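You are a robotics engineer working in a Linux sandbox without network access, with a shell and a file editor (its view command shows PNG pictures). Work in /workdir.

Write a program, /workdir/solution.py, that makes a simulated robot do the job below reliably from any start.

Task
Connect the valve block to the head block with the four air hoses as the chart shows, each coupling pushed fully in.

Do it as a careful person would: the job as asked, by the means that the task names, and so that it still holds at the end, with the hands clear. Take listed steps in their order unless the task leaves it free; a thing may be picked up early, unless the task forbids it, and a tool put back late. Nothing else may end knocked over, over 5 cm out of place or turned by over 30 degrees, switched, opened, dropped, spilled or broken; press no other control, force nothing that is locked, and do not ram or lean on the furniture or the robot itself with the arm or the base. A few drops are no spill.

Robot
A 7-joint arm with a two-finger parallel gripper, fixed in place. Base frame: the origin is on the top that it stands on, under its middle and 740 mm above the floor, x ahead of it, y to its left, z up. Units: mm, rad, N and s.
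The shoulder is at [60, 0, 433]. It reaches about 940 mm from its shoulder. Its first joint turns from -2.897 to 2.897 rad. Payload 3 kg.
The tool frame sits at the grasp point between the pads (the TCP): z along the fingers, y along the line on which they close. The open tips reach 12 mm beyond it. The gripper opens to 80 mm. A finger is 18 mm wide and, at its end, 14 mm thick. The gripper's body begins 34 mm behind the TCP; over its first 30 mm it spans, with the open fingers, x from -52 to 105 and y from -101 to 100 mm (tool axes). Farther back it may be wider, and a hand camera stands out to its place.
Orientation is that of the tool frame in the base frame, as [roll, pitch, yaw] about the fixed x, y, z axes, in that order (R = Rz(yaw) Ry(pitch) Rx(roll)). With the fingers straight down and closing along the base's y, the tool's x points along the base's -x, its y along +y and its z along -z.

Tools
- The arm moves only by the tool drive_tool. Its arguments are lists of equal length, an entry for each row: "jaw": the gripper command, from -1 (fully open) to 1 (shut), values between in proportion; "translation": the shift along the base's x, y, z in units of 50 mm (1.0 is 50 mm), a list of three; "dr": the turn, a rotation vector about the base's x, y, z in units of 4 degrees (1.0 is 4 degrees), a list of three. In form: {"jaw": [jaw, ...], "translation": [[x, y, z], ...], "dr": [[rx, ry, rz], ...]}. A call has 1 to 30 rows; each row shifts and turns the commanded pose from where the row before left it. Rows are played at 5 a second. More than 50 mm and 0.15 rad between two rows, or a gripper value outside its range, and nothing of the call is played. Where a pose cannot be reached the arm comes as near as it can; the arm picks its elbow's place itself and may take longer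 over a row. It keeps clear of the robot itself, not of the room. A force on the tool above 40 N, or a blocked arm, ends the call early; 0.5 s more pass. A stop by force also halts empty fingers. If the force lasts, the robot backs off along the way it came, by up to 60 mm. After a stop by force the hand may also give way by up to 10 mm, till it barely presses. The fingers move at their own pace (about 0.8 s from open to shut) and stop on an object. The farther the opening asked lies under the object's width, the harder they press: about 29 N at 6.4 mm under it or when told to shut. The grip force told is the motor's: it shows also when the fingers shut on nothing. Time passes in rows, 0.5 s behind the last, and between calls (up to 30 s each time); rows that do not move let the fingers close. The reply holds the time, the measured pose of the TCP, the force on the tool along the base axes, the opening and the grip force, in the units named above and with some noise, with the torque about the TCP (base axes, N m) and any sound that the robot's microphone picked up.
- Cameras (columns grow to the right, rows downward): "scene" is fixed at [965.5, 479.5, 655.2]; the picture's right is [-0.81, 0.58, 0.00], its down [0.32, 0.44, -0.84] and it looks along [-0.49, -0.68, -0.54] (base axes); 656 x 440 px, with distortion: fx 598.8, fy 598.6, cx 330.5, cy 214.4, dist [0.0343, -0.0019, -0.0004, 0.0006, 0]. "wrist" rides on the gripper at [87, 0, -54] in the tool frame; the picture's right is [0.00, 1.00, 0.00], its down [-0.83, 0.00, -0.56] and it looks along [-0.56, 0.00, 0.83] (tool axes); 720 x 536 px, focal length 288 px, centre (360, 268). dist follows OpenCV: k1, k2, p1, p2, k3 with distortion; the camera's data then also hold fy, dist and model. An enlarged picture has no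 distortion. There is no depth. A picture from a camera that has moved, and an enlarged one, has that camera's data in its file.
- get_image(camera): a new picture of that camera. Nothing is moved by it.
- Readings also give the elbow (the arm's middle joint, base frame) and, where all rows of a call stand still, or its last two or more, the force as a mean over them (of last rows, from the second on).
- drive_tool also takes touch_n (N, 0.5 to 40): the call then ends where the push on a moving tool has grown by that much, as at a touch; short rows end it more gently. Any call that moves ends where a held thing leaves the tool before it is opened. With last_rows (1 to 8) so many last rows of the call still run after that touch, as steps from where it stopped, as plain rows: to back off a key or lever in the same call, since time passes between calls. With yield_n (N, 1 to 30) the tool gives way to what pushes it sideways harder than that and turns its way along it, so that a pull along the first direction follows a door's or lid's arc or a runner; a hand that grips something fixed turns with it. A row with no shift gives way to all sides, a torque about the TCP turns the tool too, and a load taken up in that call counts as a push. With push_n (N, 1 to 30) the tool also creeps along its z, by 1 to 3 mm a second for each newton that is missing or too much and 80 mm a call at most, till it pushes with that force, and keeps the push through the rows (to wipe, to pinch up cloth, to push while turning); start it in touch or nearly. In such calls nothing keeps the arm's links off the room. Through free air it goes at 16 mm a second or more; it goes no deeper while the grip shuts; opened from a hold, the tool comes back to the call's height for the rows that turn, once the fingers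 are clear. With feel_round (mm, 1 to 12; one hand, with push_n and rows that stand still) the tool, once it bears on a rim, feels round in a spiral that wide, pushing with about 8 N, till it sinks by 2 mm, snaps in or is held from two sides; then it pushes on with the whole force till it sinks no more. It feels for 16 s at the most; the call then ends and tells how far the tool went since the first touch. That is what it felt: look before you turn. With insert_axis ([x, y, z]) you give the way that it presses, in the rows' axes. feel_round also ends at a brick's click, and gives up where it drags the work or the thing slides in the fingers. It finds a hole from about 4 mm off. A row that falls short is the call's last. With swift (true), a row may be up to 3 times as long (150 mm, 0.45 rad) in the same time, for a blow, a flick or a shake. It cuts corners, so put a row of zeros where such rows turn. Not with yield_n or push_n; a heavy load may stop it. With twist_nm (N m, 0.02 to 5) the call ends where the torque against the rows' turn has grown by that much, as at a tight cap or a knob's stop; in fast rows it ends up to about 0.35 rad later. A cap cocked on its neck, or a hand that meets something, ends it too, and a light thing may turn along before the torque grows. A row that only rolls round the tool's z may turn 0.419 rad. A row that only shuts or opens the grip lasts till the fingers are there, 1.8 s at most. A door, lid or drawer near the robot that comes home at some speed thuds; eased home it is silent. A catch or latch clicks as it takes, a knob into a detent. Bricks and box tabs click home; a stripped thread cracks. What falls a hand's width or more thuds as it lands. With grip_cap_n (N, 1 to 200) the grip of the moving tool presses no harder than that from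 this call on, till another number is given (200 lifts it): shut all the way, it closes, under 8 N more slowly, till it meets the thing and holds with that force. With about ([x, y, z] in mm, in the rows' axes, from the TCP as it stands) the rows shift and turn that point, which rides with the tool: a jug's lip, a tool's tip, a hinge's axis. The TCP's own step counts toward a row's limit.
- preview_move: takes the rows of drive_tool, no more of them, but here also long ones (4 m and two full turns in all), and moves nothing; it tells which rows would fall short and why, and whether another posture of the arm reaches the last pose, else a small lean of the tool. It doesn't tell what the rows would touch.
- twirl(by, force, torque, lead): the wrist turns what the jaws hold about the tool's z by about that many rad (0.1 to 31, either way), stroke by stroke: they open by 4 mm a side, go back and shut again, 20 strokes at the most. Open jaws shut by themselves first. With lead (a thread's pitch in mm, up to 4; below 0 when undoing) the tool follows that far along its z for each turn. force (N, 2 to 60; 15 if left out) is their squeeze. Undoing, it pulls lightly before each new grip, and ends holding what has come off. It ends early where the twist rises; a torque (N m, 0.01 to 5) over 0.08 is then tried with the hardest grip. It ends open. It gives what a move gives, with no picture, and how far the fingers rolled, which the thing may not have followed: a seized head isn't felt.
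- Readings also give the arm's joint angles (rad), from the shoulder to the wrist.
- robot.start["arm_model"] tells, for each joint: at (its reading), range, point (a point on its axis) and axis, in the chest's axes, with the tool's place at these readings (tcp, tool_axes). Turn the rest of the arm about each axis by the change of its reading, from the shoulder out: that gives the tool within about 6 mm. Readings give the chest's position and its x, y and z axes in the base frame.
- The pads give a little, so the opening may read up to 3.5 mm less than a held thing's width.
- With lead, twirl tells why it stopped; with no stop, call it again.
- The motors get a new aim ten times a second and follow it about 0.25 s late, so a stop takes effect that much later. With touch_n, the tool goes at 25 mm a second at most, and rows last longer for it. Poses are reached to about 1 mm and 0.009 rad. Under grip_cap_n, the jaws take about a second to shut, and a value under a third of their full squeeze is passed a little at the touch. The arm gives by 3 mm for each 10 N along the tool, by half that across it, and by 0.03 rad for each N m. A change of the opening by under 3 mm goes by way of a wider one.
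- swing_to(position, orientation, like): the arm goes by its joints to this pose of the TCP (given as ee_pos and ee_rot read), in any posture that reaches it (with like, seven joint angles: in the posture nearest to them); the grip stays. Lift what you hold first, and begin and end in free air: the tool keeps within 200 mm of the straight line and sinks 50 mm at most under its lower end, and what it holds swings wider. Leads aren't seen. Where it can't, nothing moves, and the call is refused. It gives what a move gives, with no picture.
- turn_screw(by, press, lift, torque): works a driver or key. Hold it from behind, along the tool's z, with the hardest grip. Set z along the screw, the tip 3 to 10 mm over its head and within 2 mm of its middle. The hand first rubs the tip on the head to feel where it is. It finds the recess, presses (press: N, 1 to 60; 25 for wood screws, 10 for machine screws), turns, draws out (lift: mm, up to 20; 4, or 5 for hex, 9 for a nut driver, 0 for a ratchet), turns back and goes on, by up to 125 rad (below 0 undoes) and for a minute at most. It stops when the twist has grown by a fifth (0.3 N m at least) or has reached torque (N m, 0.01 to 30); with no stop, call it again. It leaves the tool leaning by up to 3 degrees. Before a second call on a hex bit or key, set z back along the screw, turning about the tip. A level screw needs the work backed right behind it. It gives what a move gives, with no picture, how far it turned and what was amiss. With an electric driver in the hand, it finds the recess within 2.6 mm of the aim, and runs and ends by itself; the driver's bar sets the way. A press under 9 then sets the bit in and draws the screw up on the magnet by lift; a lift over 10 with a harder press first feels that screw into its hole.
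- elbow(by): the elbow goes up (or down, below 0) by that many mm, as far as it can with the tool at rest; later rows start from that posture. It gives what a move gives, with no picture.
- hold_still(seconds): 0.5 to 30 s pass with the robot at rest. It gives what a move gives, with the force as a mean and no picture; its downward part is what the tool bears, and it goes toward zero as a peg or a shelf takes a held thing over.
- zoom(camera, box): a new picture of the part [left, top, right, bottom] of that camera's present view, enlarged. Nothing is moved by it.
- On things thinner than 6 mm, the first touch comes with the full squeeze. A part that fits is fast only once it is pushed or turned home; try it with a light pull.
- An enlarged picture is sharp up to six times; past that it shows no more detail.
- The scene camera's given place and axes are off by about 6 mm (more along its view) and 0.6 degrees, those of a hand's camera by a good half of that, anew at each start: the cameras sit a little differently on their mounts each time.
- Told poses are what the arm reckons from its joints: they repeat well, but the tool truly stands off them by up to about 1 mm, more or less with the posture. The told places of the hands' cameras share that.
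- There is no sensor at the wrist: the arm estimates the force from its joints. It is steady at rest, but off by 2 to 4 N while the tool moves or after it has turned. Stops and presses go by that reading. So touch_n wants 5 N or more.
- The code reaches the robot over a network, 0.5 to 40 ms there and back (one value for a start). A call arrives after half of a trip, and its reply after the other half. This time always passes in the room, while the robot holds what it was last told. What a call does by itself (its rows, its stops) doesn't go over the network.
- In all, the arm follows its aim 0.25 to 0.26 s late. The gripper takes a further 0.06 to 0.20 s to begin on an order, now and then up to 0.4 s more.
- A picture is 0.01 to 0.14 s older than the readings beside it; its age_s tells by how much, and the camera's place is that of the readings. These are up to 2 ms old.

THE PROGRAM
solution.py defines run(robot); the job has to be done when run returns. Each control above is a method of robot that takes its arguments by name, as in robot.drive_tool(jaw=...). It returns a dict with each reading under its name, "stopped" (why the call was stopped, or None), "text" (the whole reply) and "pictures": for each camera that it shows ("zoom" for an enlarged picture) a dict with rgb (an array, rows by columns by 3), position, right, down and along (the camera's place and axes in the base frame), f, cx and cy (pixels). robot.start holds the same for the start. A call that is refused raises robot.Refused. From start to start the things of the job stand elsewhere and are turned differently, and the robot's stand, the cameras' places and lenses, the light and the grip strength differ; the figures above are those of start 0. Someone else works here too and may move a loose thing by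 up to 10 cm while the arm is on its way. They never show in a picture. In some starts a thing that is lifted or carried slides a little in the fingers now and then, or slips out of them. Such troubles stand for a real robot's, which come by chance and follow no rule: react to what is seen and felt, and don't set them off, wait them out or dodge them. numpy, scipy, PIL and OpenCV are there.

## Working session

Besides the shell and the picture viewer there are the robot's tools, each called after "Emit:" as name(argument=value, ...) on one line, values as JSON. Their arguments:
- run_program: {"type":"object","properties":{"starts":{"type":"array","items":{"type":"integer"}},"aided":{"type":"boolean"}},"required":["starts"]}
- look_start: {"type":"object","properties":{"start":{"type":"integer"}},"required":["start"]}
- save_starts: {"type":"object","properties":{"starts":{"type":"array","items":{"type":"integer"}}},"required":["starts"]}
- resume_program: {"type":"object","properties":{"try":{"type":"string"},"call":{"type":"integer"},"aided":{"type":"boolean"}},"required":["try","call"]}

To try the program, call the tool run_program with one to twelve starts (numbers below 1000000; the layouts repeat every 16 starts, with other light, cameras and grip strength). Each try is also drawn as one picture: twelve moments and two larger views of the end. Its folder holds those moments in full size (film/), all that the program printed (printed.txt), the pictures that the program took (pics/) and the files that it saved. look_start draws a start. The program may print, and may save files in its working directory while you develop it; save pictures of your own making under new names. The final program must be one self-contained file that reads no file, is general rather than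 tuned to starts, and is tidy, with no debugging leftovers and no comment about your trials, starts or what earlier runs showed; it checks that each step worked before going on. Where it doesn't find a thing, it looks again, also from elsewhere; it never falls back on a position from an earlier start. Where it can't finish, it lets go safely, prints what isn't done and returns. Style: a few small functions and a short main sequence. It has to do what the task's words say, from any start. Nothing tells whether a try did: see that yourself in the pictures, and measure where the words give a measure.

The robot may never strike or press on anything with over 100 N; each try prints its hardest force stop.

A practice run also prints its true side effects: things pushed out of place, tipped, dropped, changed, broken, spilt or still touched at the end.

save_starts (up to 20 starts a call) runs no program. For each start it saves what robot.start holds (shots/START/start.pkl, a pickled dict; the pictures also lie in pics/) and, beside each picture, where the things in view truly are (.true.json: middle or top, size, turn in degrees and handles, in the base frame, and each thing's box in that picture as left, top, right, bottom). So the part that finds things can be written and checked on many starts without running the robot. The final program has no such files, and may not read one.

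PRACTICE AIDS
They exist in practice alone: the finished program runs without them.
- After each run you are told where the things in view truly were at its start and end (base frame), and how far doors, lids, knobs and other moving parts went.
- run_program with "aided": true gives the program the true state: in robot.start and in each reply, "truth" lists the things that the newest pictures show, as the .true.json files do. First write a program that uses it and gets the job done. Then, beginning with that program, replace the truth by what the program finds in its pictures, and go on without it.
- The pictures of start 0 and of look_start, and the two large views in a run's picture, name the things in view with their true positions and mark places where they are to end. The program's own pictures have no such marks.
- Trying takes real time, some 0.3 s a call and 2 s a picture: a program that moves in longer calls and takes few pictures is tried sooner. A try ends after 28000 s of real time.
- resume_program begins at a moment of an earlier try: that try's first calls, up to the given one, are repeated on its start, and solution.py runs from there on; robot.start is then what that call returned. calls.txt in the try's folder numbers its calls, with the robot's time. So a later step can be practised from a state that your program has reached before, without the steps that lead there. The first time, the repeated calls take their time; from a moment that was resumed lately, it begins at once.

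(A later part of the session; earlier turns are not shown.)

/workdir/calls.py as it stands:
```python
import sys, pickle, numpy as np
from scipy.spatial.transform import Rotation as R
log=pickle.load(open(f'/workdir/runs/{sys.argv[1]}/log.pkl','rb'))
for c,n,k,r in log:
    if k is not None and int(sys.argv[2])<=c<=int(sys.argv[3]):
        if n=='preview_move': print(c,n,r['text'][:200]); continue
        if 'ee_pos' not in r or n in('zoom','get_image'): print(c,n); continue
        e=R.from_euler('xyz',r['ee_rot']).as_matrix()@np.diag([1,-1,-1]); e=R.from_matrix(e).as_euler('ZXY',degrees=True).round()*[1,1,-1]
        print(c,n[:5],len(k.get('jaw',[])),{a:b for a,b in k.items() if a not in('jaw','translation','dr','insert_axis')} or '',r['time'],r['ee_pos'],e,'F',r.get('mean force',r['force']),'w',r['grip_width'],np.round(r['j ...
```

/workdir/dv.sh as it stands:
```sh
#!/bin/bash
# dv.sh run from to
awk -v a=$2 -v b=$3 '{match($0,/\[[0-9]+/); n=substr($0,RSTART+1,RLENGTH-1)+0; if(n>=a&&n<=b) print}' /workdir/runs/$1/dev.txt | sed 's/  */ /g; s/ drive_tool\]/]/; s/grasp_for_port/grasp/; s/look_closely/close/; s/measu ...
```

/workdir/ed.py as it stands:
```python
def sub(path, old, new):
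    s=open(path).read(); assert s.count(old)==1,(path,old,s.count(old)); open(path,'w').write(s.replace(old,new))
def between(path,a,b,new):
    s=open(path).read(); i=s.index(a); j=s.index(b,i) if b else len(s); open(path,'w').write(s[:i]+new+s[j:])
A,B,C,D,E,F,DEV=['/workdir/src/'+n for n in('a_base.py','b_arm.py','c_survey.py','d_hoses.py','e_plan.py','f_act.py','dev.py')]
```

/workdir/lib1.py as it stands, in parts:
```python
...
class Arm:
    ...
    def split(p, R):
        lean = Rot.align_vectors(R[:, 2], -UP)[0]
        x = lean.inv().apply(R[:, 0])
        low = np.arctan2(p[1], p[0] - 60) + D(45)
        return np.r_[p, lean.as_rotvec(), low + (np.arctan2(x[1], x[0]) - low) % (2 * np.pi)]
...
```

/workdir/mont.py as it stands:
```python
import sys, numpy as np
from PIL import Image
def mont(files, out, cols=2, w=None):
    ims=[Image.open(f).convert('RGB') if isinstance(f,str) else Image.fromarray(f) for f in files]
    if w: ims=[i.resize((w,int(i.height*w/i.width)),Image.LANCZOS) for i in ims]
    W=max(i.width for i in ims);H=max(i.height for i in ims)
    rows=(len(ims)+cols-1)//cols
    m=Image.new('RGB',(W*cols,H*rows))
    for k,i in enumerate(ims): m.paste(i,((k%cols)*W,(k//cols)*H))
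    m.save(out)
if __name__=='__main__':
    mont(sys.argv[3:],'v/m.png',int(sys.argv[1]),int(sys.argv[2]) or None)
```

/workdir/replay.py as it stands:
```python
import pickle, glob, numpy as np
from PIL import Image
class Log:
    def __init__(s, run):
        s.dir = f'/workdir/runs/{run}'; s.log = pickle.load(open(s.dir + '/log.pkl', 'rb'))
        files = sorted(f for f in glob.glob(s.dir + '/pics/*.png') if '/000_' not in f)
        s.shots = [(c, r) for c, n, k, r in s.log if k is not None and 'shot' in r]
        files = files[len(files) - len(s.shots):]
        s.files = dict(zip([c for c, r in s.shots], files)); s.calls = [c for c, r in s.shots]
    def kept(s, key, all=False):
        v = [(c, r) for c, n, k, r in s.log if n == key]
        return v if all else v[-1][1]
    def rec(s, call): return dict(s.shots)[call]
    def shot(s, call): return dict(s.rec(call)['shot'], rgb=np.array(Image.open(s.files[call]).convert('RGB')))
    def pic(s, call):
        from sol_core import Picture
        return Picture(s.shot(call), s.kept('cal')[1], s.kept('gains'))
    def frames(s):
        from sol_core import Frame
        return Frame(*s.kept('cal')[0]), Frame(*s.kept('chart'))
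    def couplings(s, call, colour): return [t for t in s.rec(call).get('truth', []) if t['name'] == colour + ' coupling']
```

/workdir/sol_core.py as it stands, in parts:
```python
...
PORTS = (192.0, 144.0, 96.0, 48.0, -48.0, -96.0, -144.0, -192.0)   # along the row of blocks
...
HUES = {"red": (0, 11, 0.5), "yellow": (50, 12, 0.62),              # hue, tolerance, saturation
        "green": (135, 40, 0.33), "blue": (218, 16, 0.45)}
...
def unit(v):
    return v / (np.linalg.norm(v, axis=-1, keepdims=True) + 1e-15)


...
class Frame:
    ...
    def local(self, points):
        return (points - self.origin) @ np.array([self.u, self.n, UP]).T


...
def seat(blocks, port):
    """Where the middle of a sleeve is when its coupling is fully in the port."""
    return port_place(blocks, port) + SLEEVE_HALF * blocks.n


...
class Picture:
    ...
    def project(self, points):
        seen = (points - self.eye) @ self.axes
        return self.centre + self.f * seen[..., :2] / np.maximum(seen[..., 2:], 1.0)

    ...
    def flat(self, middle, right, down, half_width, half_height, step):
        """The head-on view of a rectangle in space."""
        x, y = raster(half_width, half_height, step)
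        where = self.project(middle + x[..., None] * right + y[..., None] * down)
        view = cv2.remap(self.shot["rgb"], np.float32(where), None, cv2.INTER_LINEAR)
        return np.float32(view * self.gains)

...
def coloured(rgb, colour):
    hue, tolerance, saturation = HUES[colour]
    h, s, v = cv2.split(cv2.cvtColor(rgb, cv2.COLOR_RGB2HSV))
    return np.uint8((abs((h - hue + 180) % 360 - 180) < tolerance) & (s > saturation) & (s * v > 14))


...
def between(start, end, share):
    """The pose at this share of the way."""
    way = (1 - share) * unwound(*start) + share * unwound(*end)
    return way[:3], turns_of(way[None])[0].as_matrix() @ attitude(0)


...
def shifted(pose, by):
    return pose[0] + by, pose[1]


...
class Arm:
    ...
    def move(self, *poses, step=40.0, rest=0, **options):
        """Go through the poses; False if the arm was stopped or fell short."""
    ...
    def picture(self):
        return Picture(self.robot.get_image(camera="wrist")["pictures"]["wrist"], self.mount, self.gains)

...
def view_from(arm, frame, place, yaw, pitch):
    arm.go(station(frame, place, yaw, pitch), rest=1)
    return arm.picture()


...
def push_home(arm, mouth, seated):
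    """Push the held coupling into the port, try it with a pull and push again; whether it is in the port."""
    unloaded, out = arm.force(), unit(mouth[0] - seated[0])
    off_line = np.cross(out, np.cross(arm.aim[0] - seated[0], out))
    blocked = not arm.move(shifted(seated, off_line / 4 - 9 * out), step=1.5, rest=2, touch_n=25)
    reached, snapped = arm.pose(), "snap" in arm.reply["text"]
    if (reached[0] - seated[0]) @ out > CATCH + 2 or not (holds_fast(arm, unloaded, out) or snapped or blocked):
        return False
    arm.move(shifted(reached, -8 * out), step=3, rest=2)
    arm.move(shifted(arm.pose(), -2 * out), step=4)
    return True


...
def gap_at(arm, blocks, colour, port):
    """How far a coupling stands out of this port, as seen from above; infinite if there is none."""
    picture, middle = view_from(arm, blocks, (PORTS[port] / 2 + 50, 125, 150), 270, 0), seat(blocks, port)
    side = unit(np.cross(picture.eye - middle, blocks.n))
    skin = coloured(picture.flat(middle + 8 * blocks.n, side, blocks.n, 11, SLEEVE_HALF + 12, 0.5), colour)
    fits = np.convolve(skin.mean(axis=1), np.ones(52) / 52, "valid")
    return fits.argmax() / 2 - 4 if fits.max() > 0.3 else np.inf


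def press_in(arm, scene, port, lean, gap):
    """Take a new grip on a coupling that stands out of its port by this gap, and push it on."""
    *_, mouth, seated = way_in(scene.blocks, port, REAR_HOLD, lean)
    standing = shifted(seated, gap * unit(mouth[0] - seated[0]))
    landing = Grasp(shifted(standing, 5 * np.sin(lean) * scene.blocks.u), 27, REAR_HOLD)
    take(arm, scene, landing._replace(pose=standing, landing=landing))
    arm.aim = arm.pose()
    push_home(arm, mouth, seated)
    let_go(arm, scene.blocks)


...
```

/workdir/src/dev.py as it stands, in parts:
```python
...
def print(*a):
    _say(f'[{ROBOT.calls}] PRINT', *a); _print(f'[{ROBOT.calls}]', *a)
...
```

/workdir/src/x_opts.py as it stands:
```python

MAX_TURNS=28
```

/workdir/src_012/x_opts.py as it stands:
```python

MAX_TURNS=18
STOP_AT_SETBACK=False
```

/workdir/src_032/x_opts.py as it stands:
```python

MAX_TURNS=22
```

Emit:
run_program(starts=[54,56,93,70,88,91], aided=true)

```text
start 54: the program ran to its end; ended at 801 s after 477 calls; force stops 0; side effects: none; picture: runs/035_start54/film.png
truly, at the start (base frame, mm): red hose middle [485.0, -174.0, 4.0]; red coupling middle [754.0, -172.0, 8.0], turned 90.0 degrees; red coupling middle [216.0, -174.0, 8.0], turned 90.0 degrees; blue hose middle [431.0, -254.0, 6.0]; blue coupling middle [660.0, -303.0, 8.0], turned 77.0 degrees; blue coupling middle [200.0, -216.0, 8.0], turned 83.0 degrees; yellow hose middle [581.0, -275.0, 4.0]; yellow coupling middle [830.0, -270.0, 8.0], turned 90.0 degrees; yellow coupling middle [332.0, -282.0, 8.0], turned 91.0 degrees; green hose middle [511.0, -219.0, 4.0]; green coupling middle [724.0, -225.0, 8.0], turned 88.0 degrees; green coupling middle [297.0, -210.0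, 8.0], turned 88.0 degrees
truly, at the end (base frame, mm): red hose middle [509.0, 60.0, 11.0]; red coupling middle [672.0, -53.0, 26.0], turned 0.0 degrees; red coupling middle [336.0, -53.0, 26.0], turned -180.0 degrees; blue hose middle [528.0, 64.0, 16.0]; blue coupling middle [624.0, -53.0, 26.0], turned 0.0 degrees; blue coupling middle [432.0, -53.0, 26.0], turned -180.0 degrees; yellow hose middle [438.0, 59.0, 18.0]; yellow coupling middle [576.0, -53.0, 26.0], turned 0.0 degrees; yellow coupling middle [288.0, -53.0, 26.0], turned -180.0 degrees; green hose middle [457.0, 58.0, 14.0]; green coupling middle [528.0, -53.0, 26.0], turned -1.0 degrees; green coupling middle [384.0, -53.0, 26.0], turned -180.0 degrees; hose chart middle [493.0, -418.0, 133.0], turned -179.0 degrees
[264] Trying again: the fingers did not get hold
[477] All four hoses are connected.

start 56: the program ran to its end; ended at 673 s after 411 calls; force stops 0; side effects: none; picture: runs/035_start56/film.png
truly, at the start (base frame, mm): red hose middle [567.0, -1.0, 4.0]; red coupling middle [817.0, -67.0, 8.0], turned 58.0 degrees; red coupling middle [306.0, -35.0, 8.0], turned 107.0 degrees; blue hose middle [582.0, -250.0, 7.0]; blue coupling middle [815.0, -235.0, 8.0], turned 91.0 degrees; blue coupling middle [348.0, -271.0, 8.0], turned 94.0 degrees; yellow hose middle [467.0, -151.0, 4.0]; yellow coupling middle [716.0, -150.0, 8.0], turned 90.0 degrees; yellow coupling middle [218.0, -153.0, 8.0], turned 90.0 degrees; green hose middle [602.0, -255.0, 4.0]; green coupling middle [814.0, -282.0, 8.0], turned 88.0 degrees; green coupling middle [394.0, -209.0, 8.0], turned 79.0 degrees; hose chart middle [519.0, -407.0, 133.0], turned -177.0 degrees
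truly, at the end (base frame, mm): red hose middle [506.0, 60.0, 11.0]; red coupling middle [672.0, -53.0, 26.0], turned 0.0 degrees; red coupling middle [336.0, -53.0, 26.0], turned 180.0 degrees; blue hose middle [532.0, 63.0, 18.0]; blue coupling middle [624.0, -53.0, 26.0], turned 177.0 degrees; blue coupling middle [432.0, -53.0, 26.0], turned 0.0 degrees; yellow hose middle [438.0, 58.0, 13.0]; yellow coupling middle [576.0, -53.0, 26.0], turned 0.0 degrees; yellow coupling middle [288.0, -53.0, 26.0], turned 180.0 degrees; green hose middle [457.0, 58.0, 20.0]; green coupling middle [528.0, -53.0, 26.0], turned 0.0 degrees; green coupling middle [384.0, -53.0, 26.0], turned -180.0 degrees; hose chart middle [519.0, -407.0, 133.0], turned -177.0 degrees
[411] All four hoses are connected.

start 93: the program ran to its end; ended at 906 s after 625 calls; force stops 2, the hardest at 40 N; side effects: none; picture: runs/035_start93/film.png
truly, at the start (base frame, mm): red hose middle [490.0, -168.0, 4.0]; red coupling middle [758.0, -160.0, 8.0], turned 94.0 degrees; red coupling middle [223.0, -146.0, 8.0], turned 80.0 degrees; blue hose middle [355.0, -258.0, 4.0]; blue coupling middle [589.0, -265.0, 8.0], turned 88.0 degrees; blue coupling middle [121.0, -249.0, 8.0], turned 88.0 degrees; yellow hose middle [495.0, -18.0, 4.0]; yellow coupling middle [743.0, -30.0, 8.0], turned 87.0 degrees; yellow coupling middle [246.0, -6.0, 8.0], turned 87.0 degrees; green hose middle [304.0, -197.0, 4.0]; green coupling middle [517.0, -218.0, 8.0], turned 84.0 degrees; green coupling middle [91.0, -173.0, 8.0], turned 85.0 degrees; hose chart middle [423.0, -418.0, 133.0], turned -179.0 degrees; pack of hose clips middle [-15.0, -500.0, 20.0], turned 174.0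 degrees
truly, at the end (base frame, mm): red hose middle [405.0, 62.0, 13.0]; red coupling middle [572.0, -53.0, 26.0], turned 1.0 degrees; red coupling middle [236.0, -53.0, 26.0], turned 179.0 degrees; blue hose middle [425.0, 65.0, 19.0]; blue coupling middle [524.0, -53.0, 26.0], turned 1.0 degrees; blue coupling middle [332.0, -53.0, 26.0], turned -180.0 degrees; yellow hose middle [334.0, 58.0, 13.0]; yellow coupling middle [476.0, -53.0, 26.0], turned 0.0 degrees; yellow coupling middle [188.0, -53.0, 26.0], turned 179.0 degrees; green hose middle [357.0, 58.0, 19.0]; green coupling middle [428.0, -53.0, 26.0], turned 0.0 degrees; green coupling middle [284.0, -53.0, 26.0], turned -180.0 degrees; hose chart middle [423.0, -418.0, 133.0], turned -179.0 degrees
[148] Trying again: the yellow coupling is not fully in its port
[170] Trying again: the fingers did not get hold
[193] Trying again: the fingers did not get hold
[525] Trying again: stopped in row 3: the held thing left the tool; the commanded pose is now the measured one
[625] All four hoses are connected.

start 70: the program ran to its end; ended at 847 s after 494 calls; force stops 0; side effects: none; picture: runs/035_start70/film.png
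truly, at the start (base frame, mm): red hose middle [485.0, -174.0, 4.0]; red coupling middle [754.0, -171.0, 8.0], turned 90.0 degrees; red coupling middle [216.0, -174.0, 8.0], turned 90.0 degrees; blue hose middle [431.0, -254.0, 6.0]; blue coupling middle [660.0, -303.0, 8.0], turned 77.0 degrees; blue coupling middle [200.0, -216.0, 8.0], turned 83.0 degrees; yellow hose middle [581.0, -275.0, 4.0]; yellow coupling middle [830.0, -270.0, 8.0], turned 90.0 degrees; yellow coupling middle [332.0, -282.0, 8.0], turned 91.0 degrees; green hose middle [511.0, -219.0, 4.0]; green coupling middle [725.0, -225.0, 8.0], turned 88.0 degrees; green coupling middle [297.0, -210.0, 8.0], turned 88.0 degrees; hose chart middle [493.0, -418.0, 133.0], turned -179.0 degrees
truly, at the end (base frame, mm): red hose middle [509.0, 60.0, 11.0]; red coupling middle [672.0, -53.0, 26.0], turned 0.0 degrees; red coupling middle [336.0, -53.0, 26.0], turned 180.0 degrees; blue hose middle [527.0, 64.0, 16.0]; blue coupling middle [624.0, -53.0, 26.0], turned 0.0 degrees; blue coupling middle [432.0, -53.0, 26.0], turned -179.0 degrees; yellow hose middle [430.0, 61.0, 21.0]; yellow coupling middle [576.0, -53.0, 26.0], turned -180.0 degrees; yellow coupling middle [288.0, -53.0, 26.0], turned 0.0 degrees; green hose middle [457.0, 58.0, 14.0]; green coupling middle [528.0, -53.0, 26.0], turned 0.0 degrees; green coupling middle [384.0, -53.0, 26.0], turned -179.0 degrees; hose chart middle [492.0, -419.0, 133.0], turned -179.0 degrees
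[256] Trying again: the fingers did not get hold
[494] All four hoses are connected.

start 88: the program ran to its end; ended at 674 s after 415 calls; force stops 0; side effects: none; picture: runs/035_start88/film.png
truly, at the start (base frame, mm): red hose middle [567.0, -1.0, 4.0]; red coupling middle [817.0, -67.0, 8.0], turned 58.0 degrees; red coupling middle [306.0, -35.0, 8.0], turned 107.0 degrees; blue hose middle [582.0, -250.0, 7.0]; blue coupling middle [815.0, -235.0, 8.0], turned 91.0 degrees; blue coupling middle [348.0, -271.0, 8.0], turned 94.0 degrees; yellow hose middle [467.0, -151.0, 4.0]; yellow coupling middle [716.0, -150.0, 8.0], turned 90.0 degrees; green hose middle [602.0, -255.0, 4.0]; green coupling middle [814.0, -282.0, 8.0], turned 88.0 degrees; green coupling middle [394.0, -209.0, 8.0], turned 79.0 degrees; hose chart middle [519.0, -407.0, 133.0], turned -177.0 degrees
truly, at the end (base frame, mm): red hose middle [506.0, 61.0, 11.0]; red coupling middle [672.0, -53.0, 26.0], turned 1.0 degrees; red coupling middle [336.0, -53.0, 26.0], turned 180.0 degrees; blue hose middle [532.0, 63.0, 18.0]; blue coupling middle [624.0, -53.0, 26.0], turned 179.0 degrees; blue coupling middle [432.0, -53.0, 26.0], turned 1.0 degrees; yellow hose middle [438.0, 59.0, 13.0]; yellow coupling middle [576.0, -53.0, 26.0], turned 1.0 degrees; yellow coupling middle [288.0, -53.0, 26.0], turned -180.0 degrees; green hose middle [457.0, 58.0, 20.0]; green coupling middle [528.0, -53.0, 26.0], turned 1.0 degrees; green coupling middle [384.0, -53.0, 26.0], turned -180.0 degrees; hose chart middle [519.0, -407.0, 133.0], turned -177.0 degrees
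[415] All four hoses are connected.

start 91: the program ran to its end; ended at 633 s after 386 calls; force stops 0; side effects: none; picture: runs/035_start91/film.png
truly, at the start (base frame, mm): red hose middle [564.0, -156.0, 4.0]; red coupling middle [832.0, -132.0, 8.0], turned 97.0 degrees; red coupling middle [296.0, -174.0, 8.0], turned 96.0 degrees; blue hose middle [439.0, -232.0, 5.0]; blue coupling middle [667.0, -283.0, 8.0], turned 75.0 degrees; blue coupling middle [210.0, -180.0, 8.0], turned 75.0 degrees; yellow hose middle [526.0, -38.0, 4.0]; yellow coupling middle [773.0, -64.0, 8.0], turned 84.0 degrees; yellow coupling middle [278.0, -12.0, 8.0], turned 84.0 degrees; green hose middle [586.0, -270.0, 4.0]; green coupling middle [793.0, -219.0, 8.0], turned 102.0 degrees; green coupling middle [376.0, -316.0, 8.0], turned 103.0 degrees; hose chart middle [519.0, -457.0, 133.0], turned 177.0 degrees
truly, at the end (base frame, mm): red hose middle [508.0, 62.0, 12.0]; red coupling middle [672.0, -53.0, 26.0], turned 0.0 degrees; red coupling middle [336.0, -53.0, 26.0], turned -180.0 degrees; blue hose middle [532.0, 64.0, 17.0]; blue coupling middle [624.0, -53.0, 26.0], turned 0.0 degrees; blue coupling middle [432.0, -53.0, 26.0], turned -179.0 degrees; yellow hose middle [434.0, 59.0, 12.0]; yellow coupling middle [576.0, -53.0, 26.0], turned 0.0 degrees; yellow coupling middle [288.0, -53.0, 26.0], turned 179.0 degrees; green hose middle [456.0, 58.0, 20.0]; green coupling middle [528.0, -53.0, 26.0], turned 0.0 degrees; green coupling middle [384.0, -53.0, 26.0], turned -179.0 degrees; hose chart middle [519.0, -457.0, 133.0], turned 177.0 degrees
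[386] All four hoses are connected.
```

```bash
cd /workdir && for r in runs/035*; do echo -n "$r "; grep gap_at $r/dev.txt | awk '{printf "%s=%s ", $3,$4}'; echo; done; ./dv.sh 035_start93 70 225 130 | grep -v "over:" | cut -c1-120 | awk '!/REACH/ || NR<12'; python3 calls.py 035_start93 93 146 | grep -v preview | cut -c1-130
```

```text
runs/035_start54 r6=0.5 r0=1.0 g5=1.0 g3=0.0 b4=0.5 b1=0.5 y7=0.5 y2=0.5 
runs/035_start56 r6=0.0 r0=0.5 y7=0.0 y2=0.0 b4=0.0 b1=0.5 g5=0.0 g3=0.5 
runs/035_start70 r6=0.0 r0=0.5 g5=0.5 g3=0.0 b4=0.5 b1=0.5 y7=0.0 y2=0.0 
runs/035_start88 r6=0.0 r0=0.5 y7=-0.5 y2=0.0 b4=0.5 b1=0.5 g5=0.0 g3=0.0 
runs/035_start91 y7=0.0 y2=-0.5 r6=0.5 r0=0.0 b4=0.5 b1=0.0 g5=0.5 g3=0.0 
runs/035_start93 y7=3.0 y7=4.0 y7=3.5 y7=3.5 y7=4.0 y7=4.0 y7=3.0 y7=2.5 y2=-0.5 r6=0.0 r0=-0.5 g5=0.5 g3=0.0 b4=0.0 b1=0.0 
[71] least_lean: 7 41
[75] hold: [13.1 11.8] 7.0 truth [15.2 0.1 12.6] tilt 86
[86] least_lean: 7 41
 [88] REACH: row 3 (row 3: the arm would meet the robot's body; short by 4.0 mm and 0.0 rad)
 [89] REACH: row 1 (row 1: the arm would meet the robot's body; short by 5.0 mm and 0.017 rad)
 [90] REACH: row 1 (row 1: the arm would meet the robot's body; short by 5.0 mm and 0.017 rad)
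 [91] stopped in row 14: touch
 [93] heard: snap; stopped in row 6: the force on the tool passed its limit at 40 N (the readings are from after the sto
[99] gap_at: y7 3.0 FAILED
 [107] stopped in row 7: touch
 [109] stopped in row 6: the held thing left the tool
[115] gap_at: y7 4.0 FAILED
 [124] stopped in row 7: touch
 [126] stopped in row 6: the held thing left the tool
[132] gap_at: y7 3.5 FAILED
 [141] stopped in row 7: touch
 [148] stopped in row 2: touch
[148] PRINT Trying again: the yellow coupling is not fully in its port
 [150] stopped in row 1: touch
 [151] stopped in row 2: the force on the tool passed its limit at 40 N (the readings are from after the stop)
[162] gap_at: y7 3.5 FAILED
[170] PRINT Trying again: the fingers did not get hold
[185] gap_at: y7 4.0 FAILED
[193] PRINT Trying again: the fingers did not get hold
[208] gap_at: y7 4.0 FAILED
 [217] stopped in row 10: touch
93 drive 6  83.2 [196.9, -37.8, 35.3] [-90. -41.  -0.] F [-5.42, 21.69, 6.4] w 14.3 
94 drive 1  83.9 [196.9, -37.8, 35.3] [-90. -41.  -1.] F [0.3, 8.1, 3.2] w 14.3 
95 drive 1  85.8 [196.9, -37.8, 35.2] [-90. -41.  -0.] F [0.75, 0.75, 1.58] w 27.5 
96 drive 2 {'touch_n': 15} 89.2 [245.1, -40.0, 90.3] [-90. -41.  -0.] F [-2.7, -2.2, -2.1] w 27.5 
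97 drive 1  90.3 [245.1, -40.0, 90.3] [-90. -41.  -0.] F [-2.95, -2.06, -2.08] w 79.6 
98 drive 7  92.2 [362.9, 43.8, 150.5] [-90.  -0.  -0.] F [-2.1, -2.0, 1.0] w 79.6 
99 get_image
101 drive 8  94.8 [361.0, -50.3, 118.4] [-90. -41.   0.] F [-2.0, -0.5, -0.1] w 27.5 
102 drive 7  96.7 [236.6, -35.4, 77.1] [-90. -41.   0.] F [-0.3, -0.3, -2.2] w 27.5 
103 drive 2  97.6 [236.0, -36.2, 77.0] [-90. -41.  -0.] F [-1.3, 0.2, -1.7] w 27.5 
104 drive 10 {'touch_n': 12} 100.3 [199.3, -36.5, 36.4] [-90. -41.   0.] F [-0.2, -2.0, 0.5] w 27.5 
105 drive 1 {'touch_n': 12} 101.0 [197.9, -36.3, 36.5] [-90. -41.   0.] F [0.0, 0.0, 0.1] w 27.5 
106 drive 1  102.1 [197.8, -36.3, 36.4] [-90. -41.   0.] F [-0.24, 0.09, 0.31] w 13.9 
107 drive 10 {'touch_n': 25} 104.1 [197.5, -39.6, 36.8] [-90. -41.  -0.] F [-0.6, 0.7, 0.6] w 13.6 
108 drive 4  105.4 [197.5, -39.2, 36.4] [-90. -41.   1.] F [-1.09, -6.75, 0.39] w 13.6 
109 drive 6  107.1 [202.3, -43.2, 39.2] [-88. -41.   0.] F [4.98, 14.56, 14.24] w 0.0 
110 drive 1  107.8 [202.4, -44.2, 39.2] [-88. -41.   0.] F [0.8, 4.9, 3.6] w 0.0 
111 drive 1  109.4 [202.5, -44.3, 39.3] [-88. -41.   0.] F [-0.74, 0.58, 0.42] w 26.9 
112 drive 2 {'touch_n': 15} 112.6 [244.2, -43.3, 89.2] [-89. -41.   0.] F [-0.1, 0.0, 0.9] w 26.9 
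113 drive 1  113.9 [244.5, -43.5, 89.3] [-89. -41.   0.] F [-0.47, -0.13, 1.41] w 79.9 
114 drive 7  115.8 [360.5, 43.3, 150.1] [-90.  -0.  -0.] F [0.4, -0.6, 2.1] w 79.9 
115 get_image
117 drive 8  118.6 [359.8, -49.8, 118.1] [-90. -41.  -0.] F [2.0, 1.1, 2.3] w 27.2 
118 drive 7  120.5 [233.8, -35.0, 76.8] [-90. -41.  -0.] F [1.6, 0.4, 0.2] w 27.2 
119 drive 2  121.4 [236.3, -35.3, 77.8] [-90. -41.  -0.] F [-0.2, -0.4, -0.1] w 27.2 
120 drive 2  122.3 [235.3, -34.5, 76.9] [-90. -41.   0.] F [-0.2, 0.0, 0.0] w 27.2 
121 drive 10 {'touch_n': 12} 125.1 [200.0, -36.2, 35.7] [-90. -41.  -0.] F [-0.2, 0.3, 2.1] w 27.2 
122 drive 1 {'touch_n': 12} 125.8 [197.6, -35.5, 35.7] [-90. -41.  -0.] F [0.0, -0.1, -1.6] w 27.2 
123 drive 1  126.7 [197.5, -35.6, 35.6] [-90. -41.  -0.] F [0.14, -0.22, -1.36] w 13.9 
124 drive 11 {'touch_n': 25} 128.7 [197.9, -39.2, 36.8] [-90. -41.  -0.] F [0.6, -1.2, 2.0] w 13.3 
125 drive 4  130.0 [197.7, -39.0, 36.5] [-90. -41.   0.] F [0.15, -8.12, 1.2] w 13.3 
126 drive 6  131.7 [202.6, -42.5, 39.1] [-88. -40.  -0.] F [6.38, 17.07, 12.94] w 0.0 
127 drive 1  132.4 [202.7, -43.6, 38.9] [-88. -40.  -0.] F [1.2, 8.4, 2.8] w 0.0 
128 drive 1  133.9 [202.7, -43.8, 39.0] [-88. -40.  -0.] F [-0.33, 2.82, -0.1] w 26.9 
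129 drive 2 {'touch_n': 15} 137.1 [244.6, -43.6, 89.4] [-89. -40.  -0.] F [-0.9, -3.8, -0.9] w 26.9 
130 drive 1  138.4 [244.6, -43.6, 89.3] [-89. -40.  -0.] F [-0.86, -3.73, -1.01] w 79.6 
131 drive 7  140.3 [360.9, 43.4, 149.6] [-90.  -0.   0.] F [-0.5, -3.9, 2.5] w 79.6 
132 get_image
134 drive 8  142.9 [358.8, -50.6, 118.5] [-90. -41.  -0.] F [-1.4, -1.4, 0.0] w 26.9 
135 drive 7  144.8 [233.6, -35.5, 76.6] [-90. -41.  -0.] F [-0.6, -3.2, 0.3] w 26.9 
136 drive 2  145.8 [236.5, -35.4, 76.9] [-90. -41.   0.] F [-0.6, -3.4, -0.6] w 26.9 
137 drive 2  146.7 [235.6, -34.8, 77.9] [-90. -41.  -0.] F [0.2, -2.9, -0.7] w 26.9 
138 drive 10 {'touch_n': 12} 149.4 [199.2, -36.9, 35.5] [-90. -41.  -0.] F [1.4, 2.3, 0.8] w 26.9 
139 drive 1 {'touch_n': 12} 150.1 [197.5, -36.4, 35.7] [-90. -41.  -0.] F [0.6, -0.4, -0.8] w 26.9 
140 drive 1  151.2 [197.7, -36.3, 35.9] [-90. -41.   0.] F [0.09, -0.58, -0.64] w 13.6 
141 drive 10 {'touch_n': 25} 153.1 [201.6, -39.2, 38.3] [-90. -41.  -0.] F [3.4, -2.6, 8.6] w 0.0 
142 drive 4  154.4 [201.1, -38.2, 37.5] [-90. -41.   0.] F [4.6, -6.09, 10.37] w 0.0 
143 drive 4  155.7 [201.2, -37.2, 37.4] [-90. -41.   0.] F [4.3, -6.36, 8.04] w 0.0 
144 drive 4  157.0 [201.1, -37.2, 37.4] [-90. -41.   0.] F [4.15, -6.2, 7.97] w 0.0 
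145 drive 7  158.9 [202.3, -44.0, 38.1] [-88. -41.  -0.] F [8.4, 25.65, 16.32] w 0.0 
146 drive 1  159.7 [202.7, -45.0, 38.3] [-87. -40.  -0.] F [7.6, 15.8, 16.2] w 0.0 
```

```bash
cd /workdir && cat > t_gap.py <<'EOF'
import sys
from sol_core import *
from replay import Log
from mont import mont
ims=[]
for run,call,port,col in (('035_start93',99,7,'yellow'),('035_start93',115,7,'yellow'),('035_start91',None,7,'yellow')):
    L=Log(run); b=L.frames()[0]
    if call is None: call=int([l for l in open(L.dir+'/dev.txt') if 'gap_at: y7' in l][0][1:].split(']')[0])
    p=L.pic(call); m=seat(b,port); side=unit(np.cross(p.eye-m,b.n))
    v=p.flat(m+8*b.n,side,b.n,25,35,0.2); print([b.local(np.array(t['centre'])).round(1) for t in L.couplings(call,col)], b.local(p.eye).round(),p.project(m))
    if not ims: ims.append(cv2.resize(p.shot['rgb'],(470,351)))
    ims.append(np.uint8((v*1.3).clip(0,255)))
    if call==99: ims.append(np.dstack([coloured(v,col)*255]*3))
from PIL import Image
Image.fromarray(np.hstack(ims)).save('v/m.png')
EOF
python3 t_gap.py
```

```text
[array([216.2, 111. ,   8. ]), array([-191. ,   32.7,   26. ])] [-17.  38. 205.] [706.64702536  60.17959387]
[array([211.2, 114. ,   8. ]), array([-192. ,   33.7,   26. ])] [-19.  38. 205.] [703.55327375  59.50133019]
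[array([200.7,  94.3,   8. ]), array([-192.2,   34.8,   26. ])] [-47.  40. 205.] [651.19530659  59.28750364]
```

View /workdir/v/m.png

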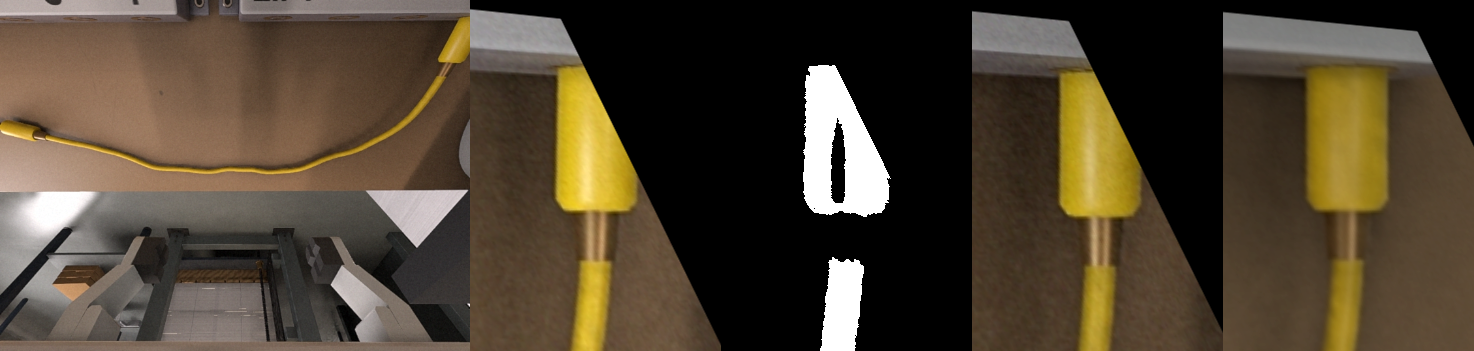

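```bash
cd /workdir && python3 - <<'EOF'
from ed import *
between(F,'    picture, middle = view_from(arm, blocks, (PORTS[port] / 2','def press_in','''    picture, middle = view_from(arm, blocks, (PORTS[port] / 2 + 50, 90, 135), 270, 30), seat(blocks, port)
    side = unit(np.cross(picture.eye - middle, blocks.n))
    skin = coloured(picture.flat(middle + 9 * blocks.n, side, blocks.n, 11, 26, 0.5), colour)
    fits = np.convolve(np.minimum(skin.mean(axis=1), 0.4), np.ones(57) / 57, "valid")
    return fits.argmax() / 2 - 4 if fits.max() > 0.25 else np.inf


''')
sub(F,"arm.move(shifted(reached, -8 * out), step=3, rest=2)","arm.move(shifted(reached, -8 * out), step=1.5, rest=2, touch_n=30)")
EOF
./build.sh src/x_opts.py; cat > t_gap2.py <<'EOF'
import sys,glob,re
import sol_core
from sol_core import *
from replay import Log
for d in sorted(glob.glob(f'runs/{sys.argv[1]}*')):
    L=Log(d[5:]); b=L.frames()[0]; o=[]
    for l in open(d+'/dev.txt'):
        m=re.match(r'\[(\d+)\] gap_at: (\w)(\d)',l)
        if m:
            col=[c for c in HUES if c[0]==m[2]][0]; p=L.pic(int(m[1])); sol_core.view_from=lambda *a:p; port=int(m[3])
            middle=seat(b,port); side = unit(np.cross(p.eye - middle, b.n))
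            r=np.nonzero(coloured(p.flat(middle,side,b.n,11,20,.5),col).mean(axis=1)>.35)[0]/2-20
            o.append(f'{m[2]}{gap_at(None,b,col,port)}({r[0]},{r[-1]})')
    print(d[5:],*o)
EOF
python3 t_gap2.py 035; ./dv.sh 035_start54 235 345 150;./dv.sh 035_start70 235 260 150; python3 calls.py 035_start54 258 265 | cut -c1-140
```

```text
035_start54 r0.0(-13.0,15.0) r0.0(-13.0,15.0) g-0.5(-13.5,15.0) g-0.5(-13.5,15.0) b0.0(-13.0,15.0) b0.0(-13.0,15.0) y-0.5(-13.5,15.5) y-0.5(-13.5,15.5)
035_start56 r0.0(-13.0,15.0) r0.0(-13.0,15.0) y-0.5(-13.5,15.5) y-0.5(-13.5,15.5) b0.0(-13.0,15.0) b0.0(-12.5,15.0) g-0.5(-13.5,15.0) g0.0(-13.0,15.5)
035_start70 r0.0(-13.0,15.0) r0.0(-13.0,15.5) g-0.5(-13.5,15.0) g0.0(-13.0,15.0) b0.0(-13.0,15.0) b0.5(-12.5,15.0) y-0.5(-13.5,15.5) y0.0(-13.0,16.0)
035_start88 r-0.5(-13.5,14.5) r0.0(-13.0,15.5) y-1.0(-14.0,15.0) y0.0(-13.0,16.0) b0.0(-13.0,15.0) b0.5(-12.5,15.0) g-0.5(-13.5,15.0) g0.0(-13.0,15.0)
035_start91 y-0.5(-13.5,15.5) y-1.0(-14.0,15.5) r-0.5(-13.5,15.0) r-0.5(-13.5,14.5) b0.0(-13.0,14.5) b-1.0(-13.5,14.0) g-0.5(-13.5,15.0) g-0.5(-13.5,14.5)
035_start93 y0.5(-10.0,15.5) y1.5(-11.5,16.5) y1.5(-11.5,16.5) y1.0(-8.0,16.0) y1.5(1.0,16.5) y2.0(-1.0,16.5) y0.5(-7.0,15.5) y0.0(-1.5,15.0) y-0.5(-13.5,15.0) r-0.5(-13.5,15.0) r-0.5(-13.5,14.5) g0.0(-13.0,15.0) g0.0(-13.0,15.0) b0.0(-13.0,14.5) b-0.5(-13.5,14.5)
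[239] gap_at: b4 0.5
[250] over: r | y 344,-183,9 h357 p4, -155,-196,9 h180 p4 | g | b 142,-188,9 h312 p4 chart [13. -234.]
[251] grasp: blue 1 [2.7 8.6] 14.0 open 27 SLIDE 52
[255] close: 140,-189,11 h309 p1 err [-0.7 -0.1 0.8] 1 tilt 91
[256] grasp: blue 1 [3.1 6.8] 17.2 open 27 SLIDE 44
[264] PRINT Trying again: the fingers did not get hold
[279] over: r | y 357,-172,9 h6 p4, -142,-203,9 h174 p4 | g | b 148,-212,8 h312 p0 chart [13. -234.]
[279] grasp: blue 1 none
[280] clearing_move: [111. -168. 13.] lift 50 to [145. -74. 13.]
[303] over: r | y 356,-171,9 h9 p4, -142,-202,8 h174 p0 | g | b 145,-179,8 h324 p0 chart [13. -236.]
[304] grasp: blue 1 [-0.4 10.2] 30.0 open 34
[308] close: 144,-179,9 h324 p2 err [-0.4 -0.1 1.4] 0 tilt 91
[309] grasp: blue 1 [0.3 9.1] 28.3 open 34
[320] hold: [3.2 10.5] 29.8 truth [3.9 0.1 13. ] tilt 89
 [325] heard: snap
[335] gap_at: b1 0.5
[244] over: r | y 348,-184,8 h0 p0, -151,-196,10 h177 p8 | g | b 143,-198,9 h315 p0 chart [12. -236.]
[245] grasp: blue 1 [0.1 9.3] 30.0 open 34 SLIDE 53
[249] close: 143,-197,10 h314 p1 err [0.1 -0.4 0.8] -1 tilt 88
[250] grasp: blue 1 [0.7 8.8] 29.2 open 27 SLIDE 52
[256] PRINT Trying again: the fingers did not get hold
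258 drive 5  417.7 [578.0, -229.2, 123.1] [-44.  -0.   7.] F [-0.6, -0.2, 0.4] w 16.7 
259 drive 4  419.0 [583.3, -233.8, 68.4] [-44.  -0.   7.] F [-0.9, 0.6, 0.2] w 16.7 
260 drive 2  419.9 [582.0, -233.7, 69.5] [-44.  -0.   7.] F [-0.7, 0.0, -0.4] w 16.7 
261 drive 2  420.8 [582.5, -234.3, 68.9] [-45.  -0.   7.] F [-1.0, 0.9, 0.2] w 16.7 
262 drive 10 {'touch_n': 12} 423.5 [588.0, -238.1, 14.9] [-44.   0.   7.] F [0.0, -1.1, 1.2] w 16.7 
263 drive 8 {'touch_n': 12} 425.8 [617.2, -270.1, 17.7] [-51.   0.  18.] F [-2.9, 1.0, 0.0] w 26.7 
264 drive 1  426.9 [616.5, -270.7, 17.5] [-51.   0.  18.] F [-2.92, 0.36, 1.34] w 8.3 
265 drive 1 {'touch_n': 8} 427.6 [616.6, -270.7, 17.5] [-51.   0.  18.] F [-0.92, -0.1, 2.62] w 8.3 
```

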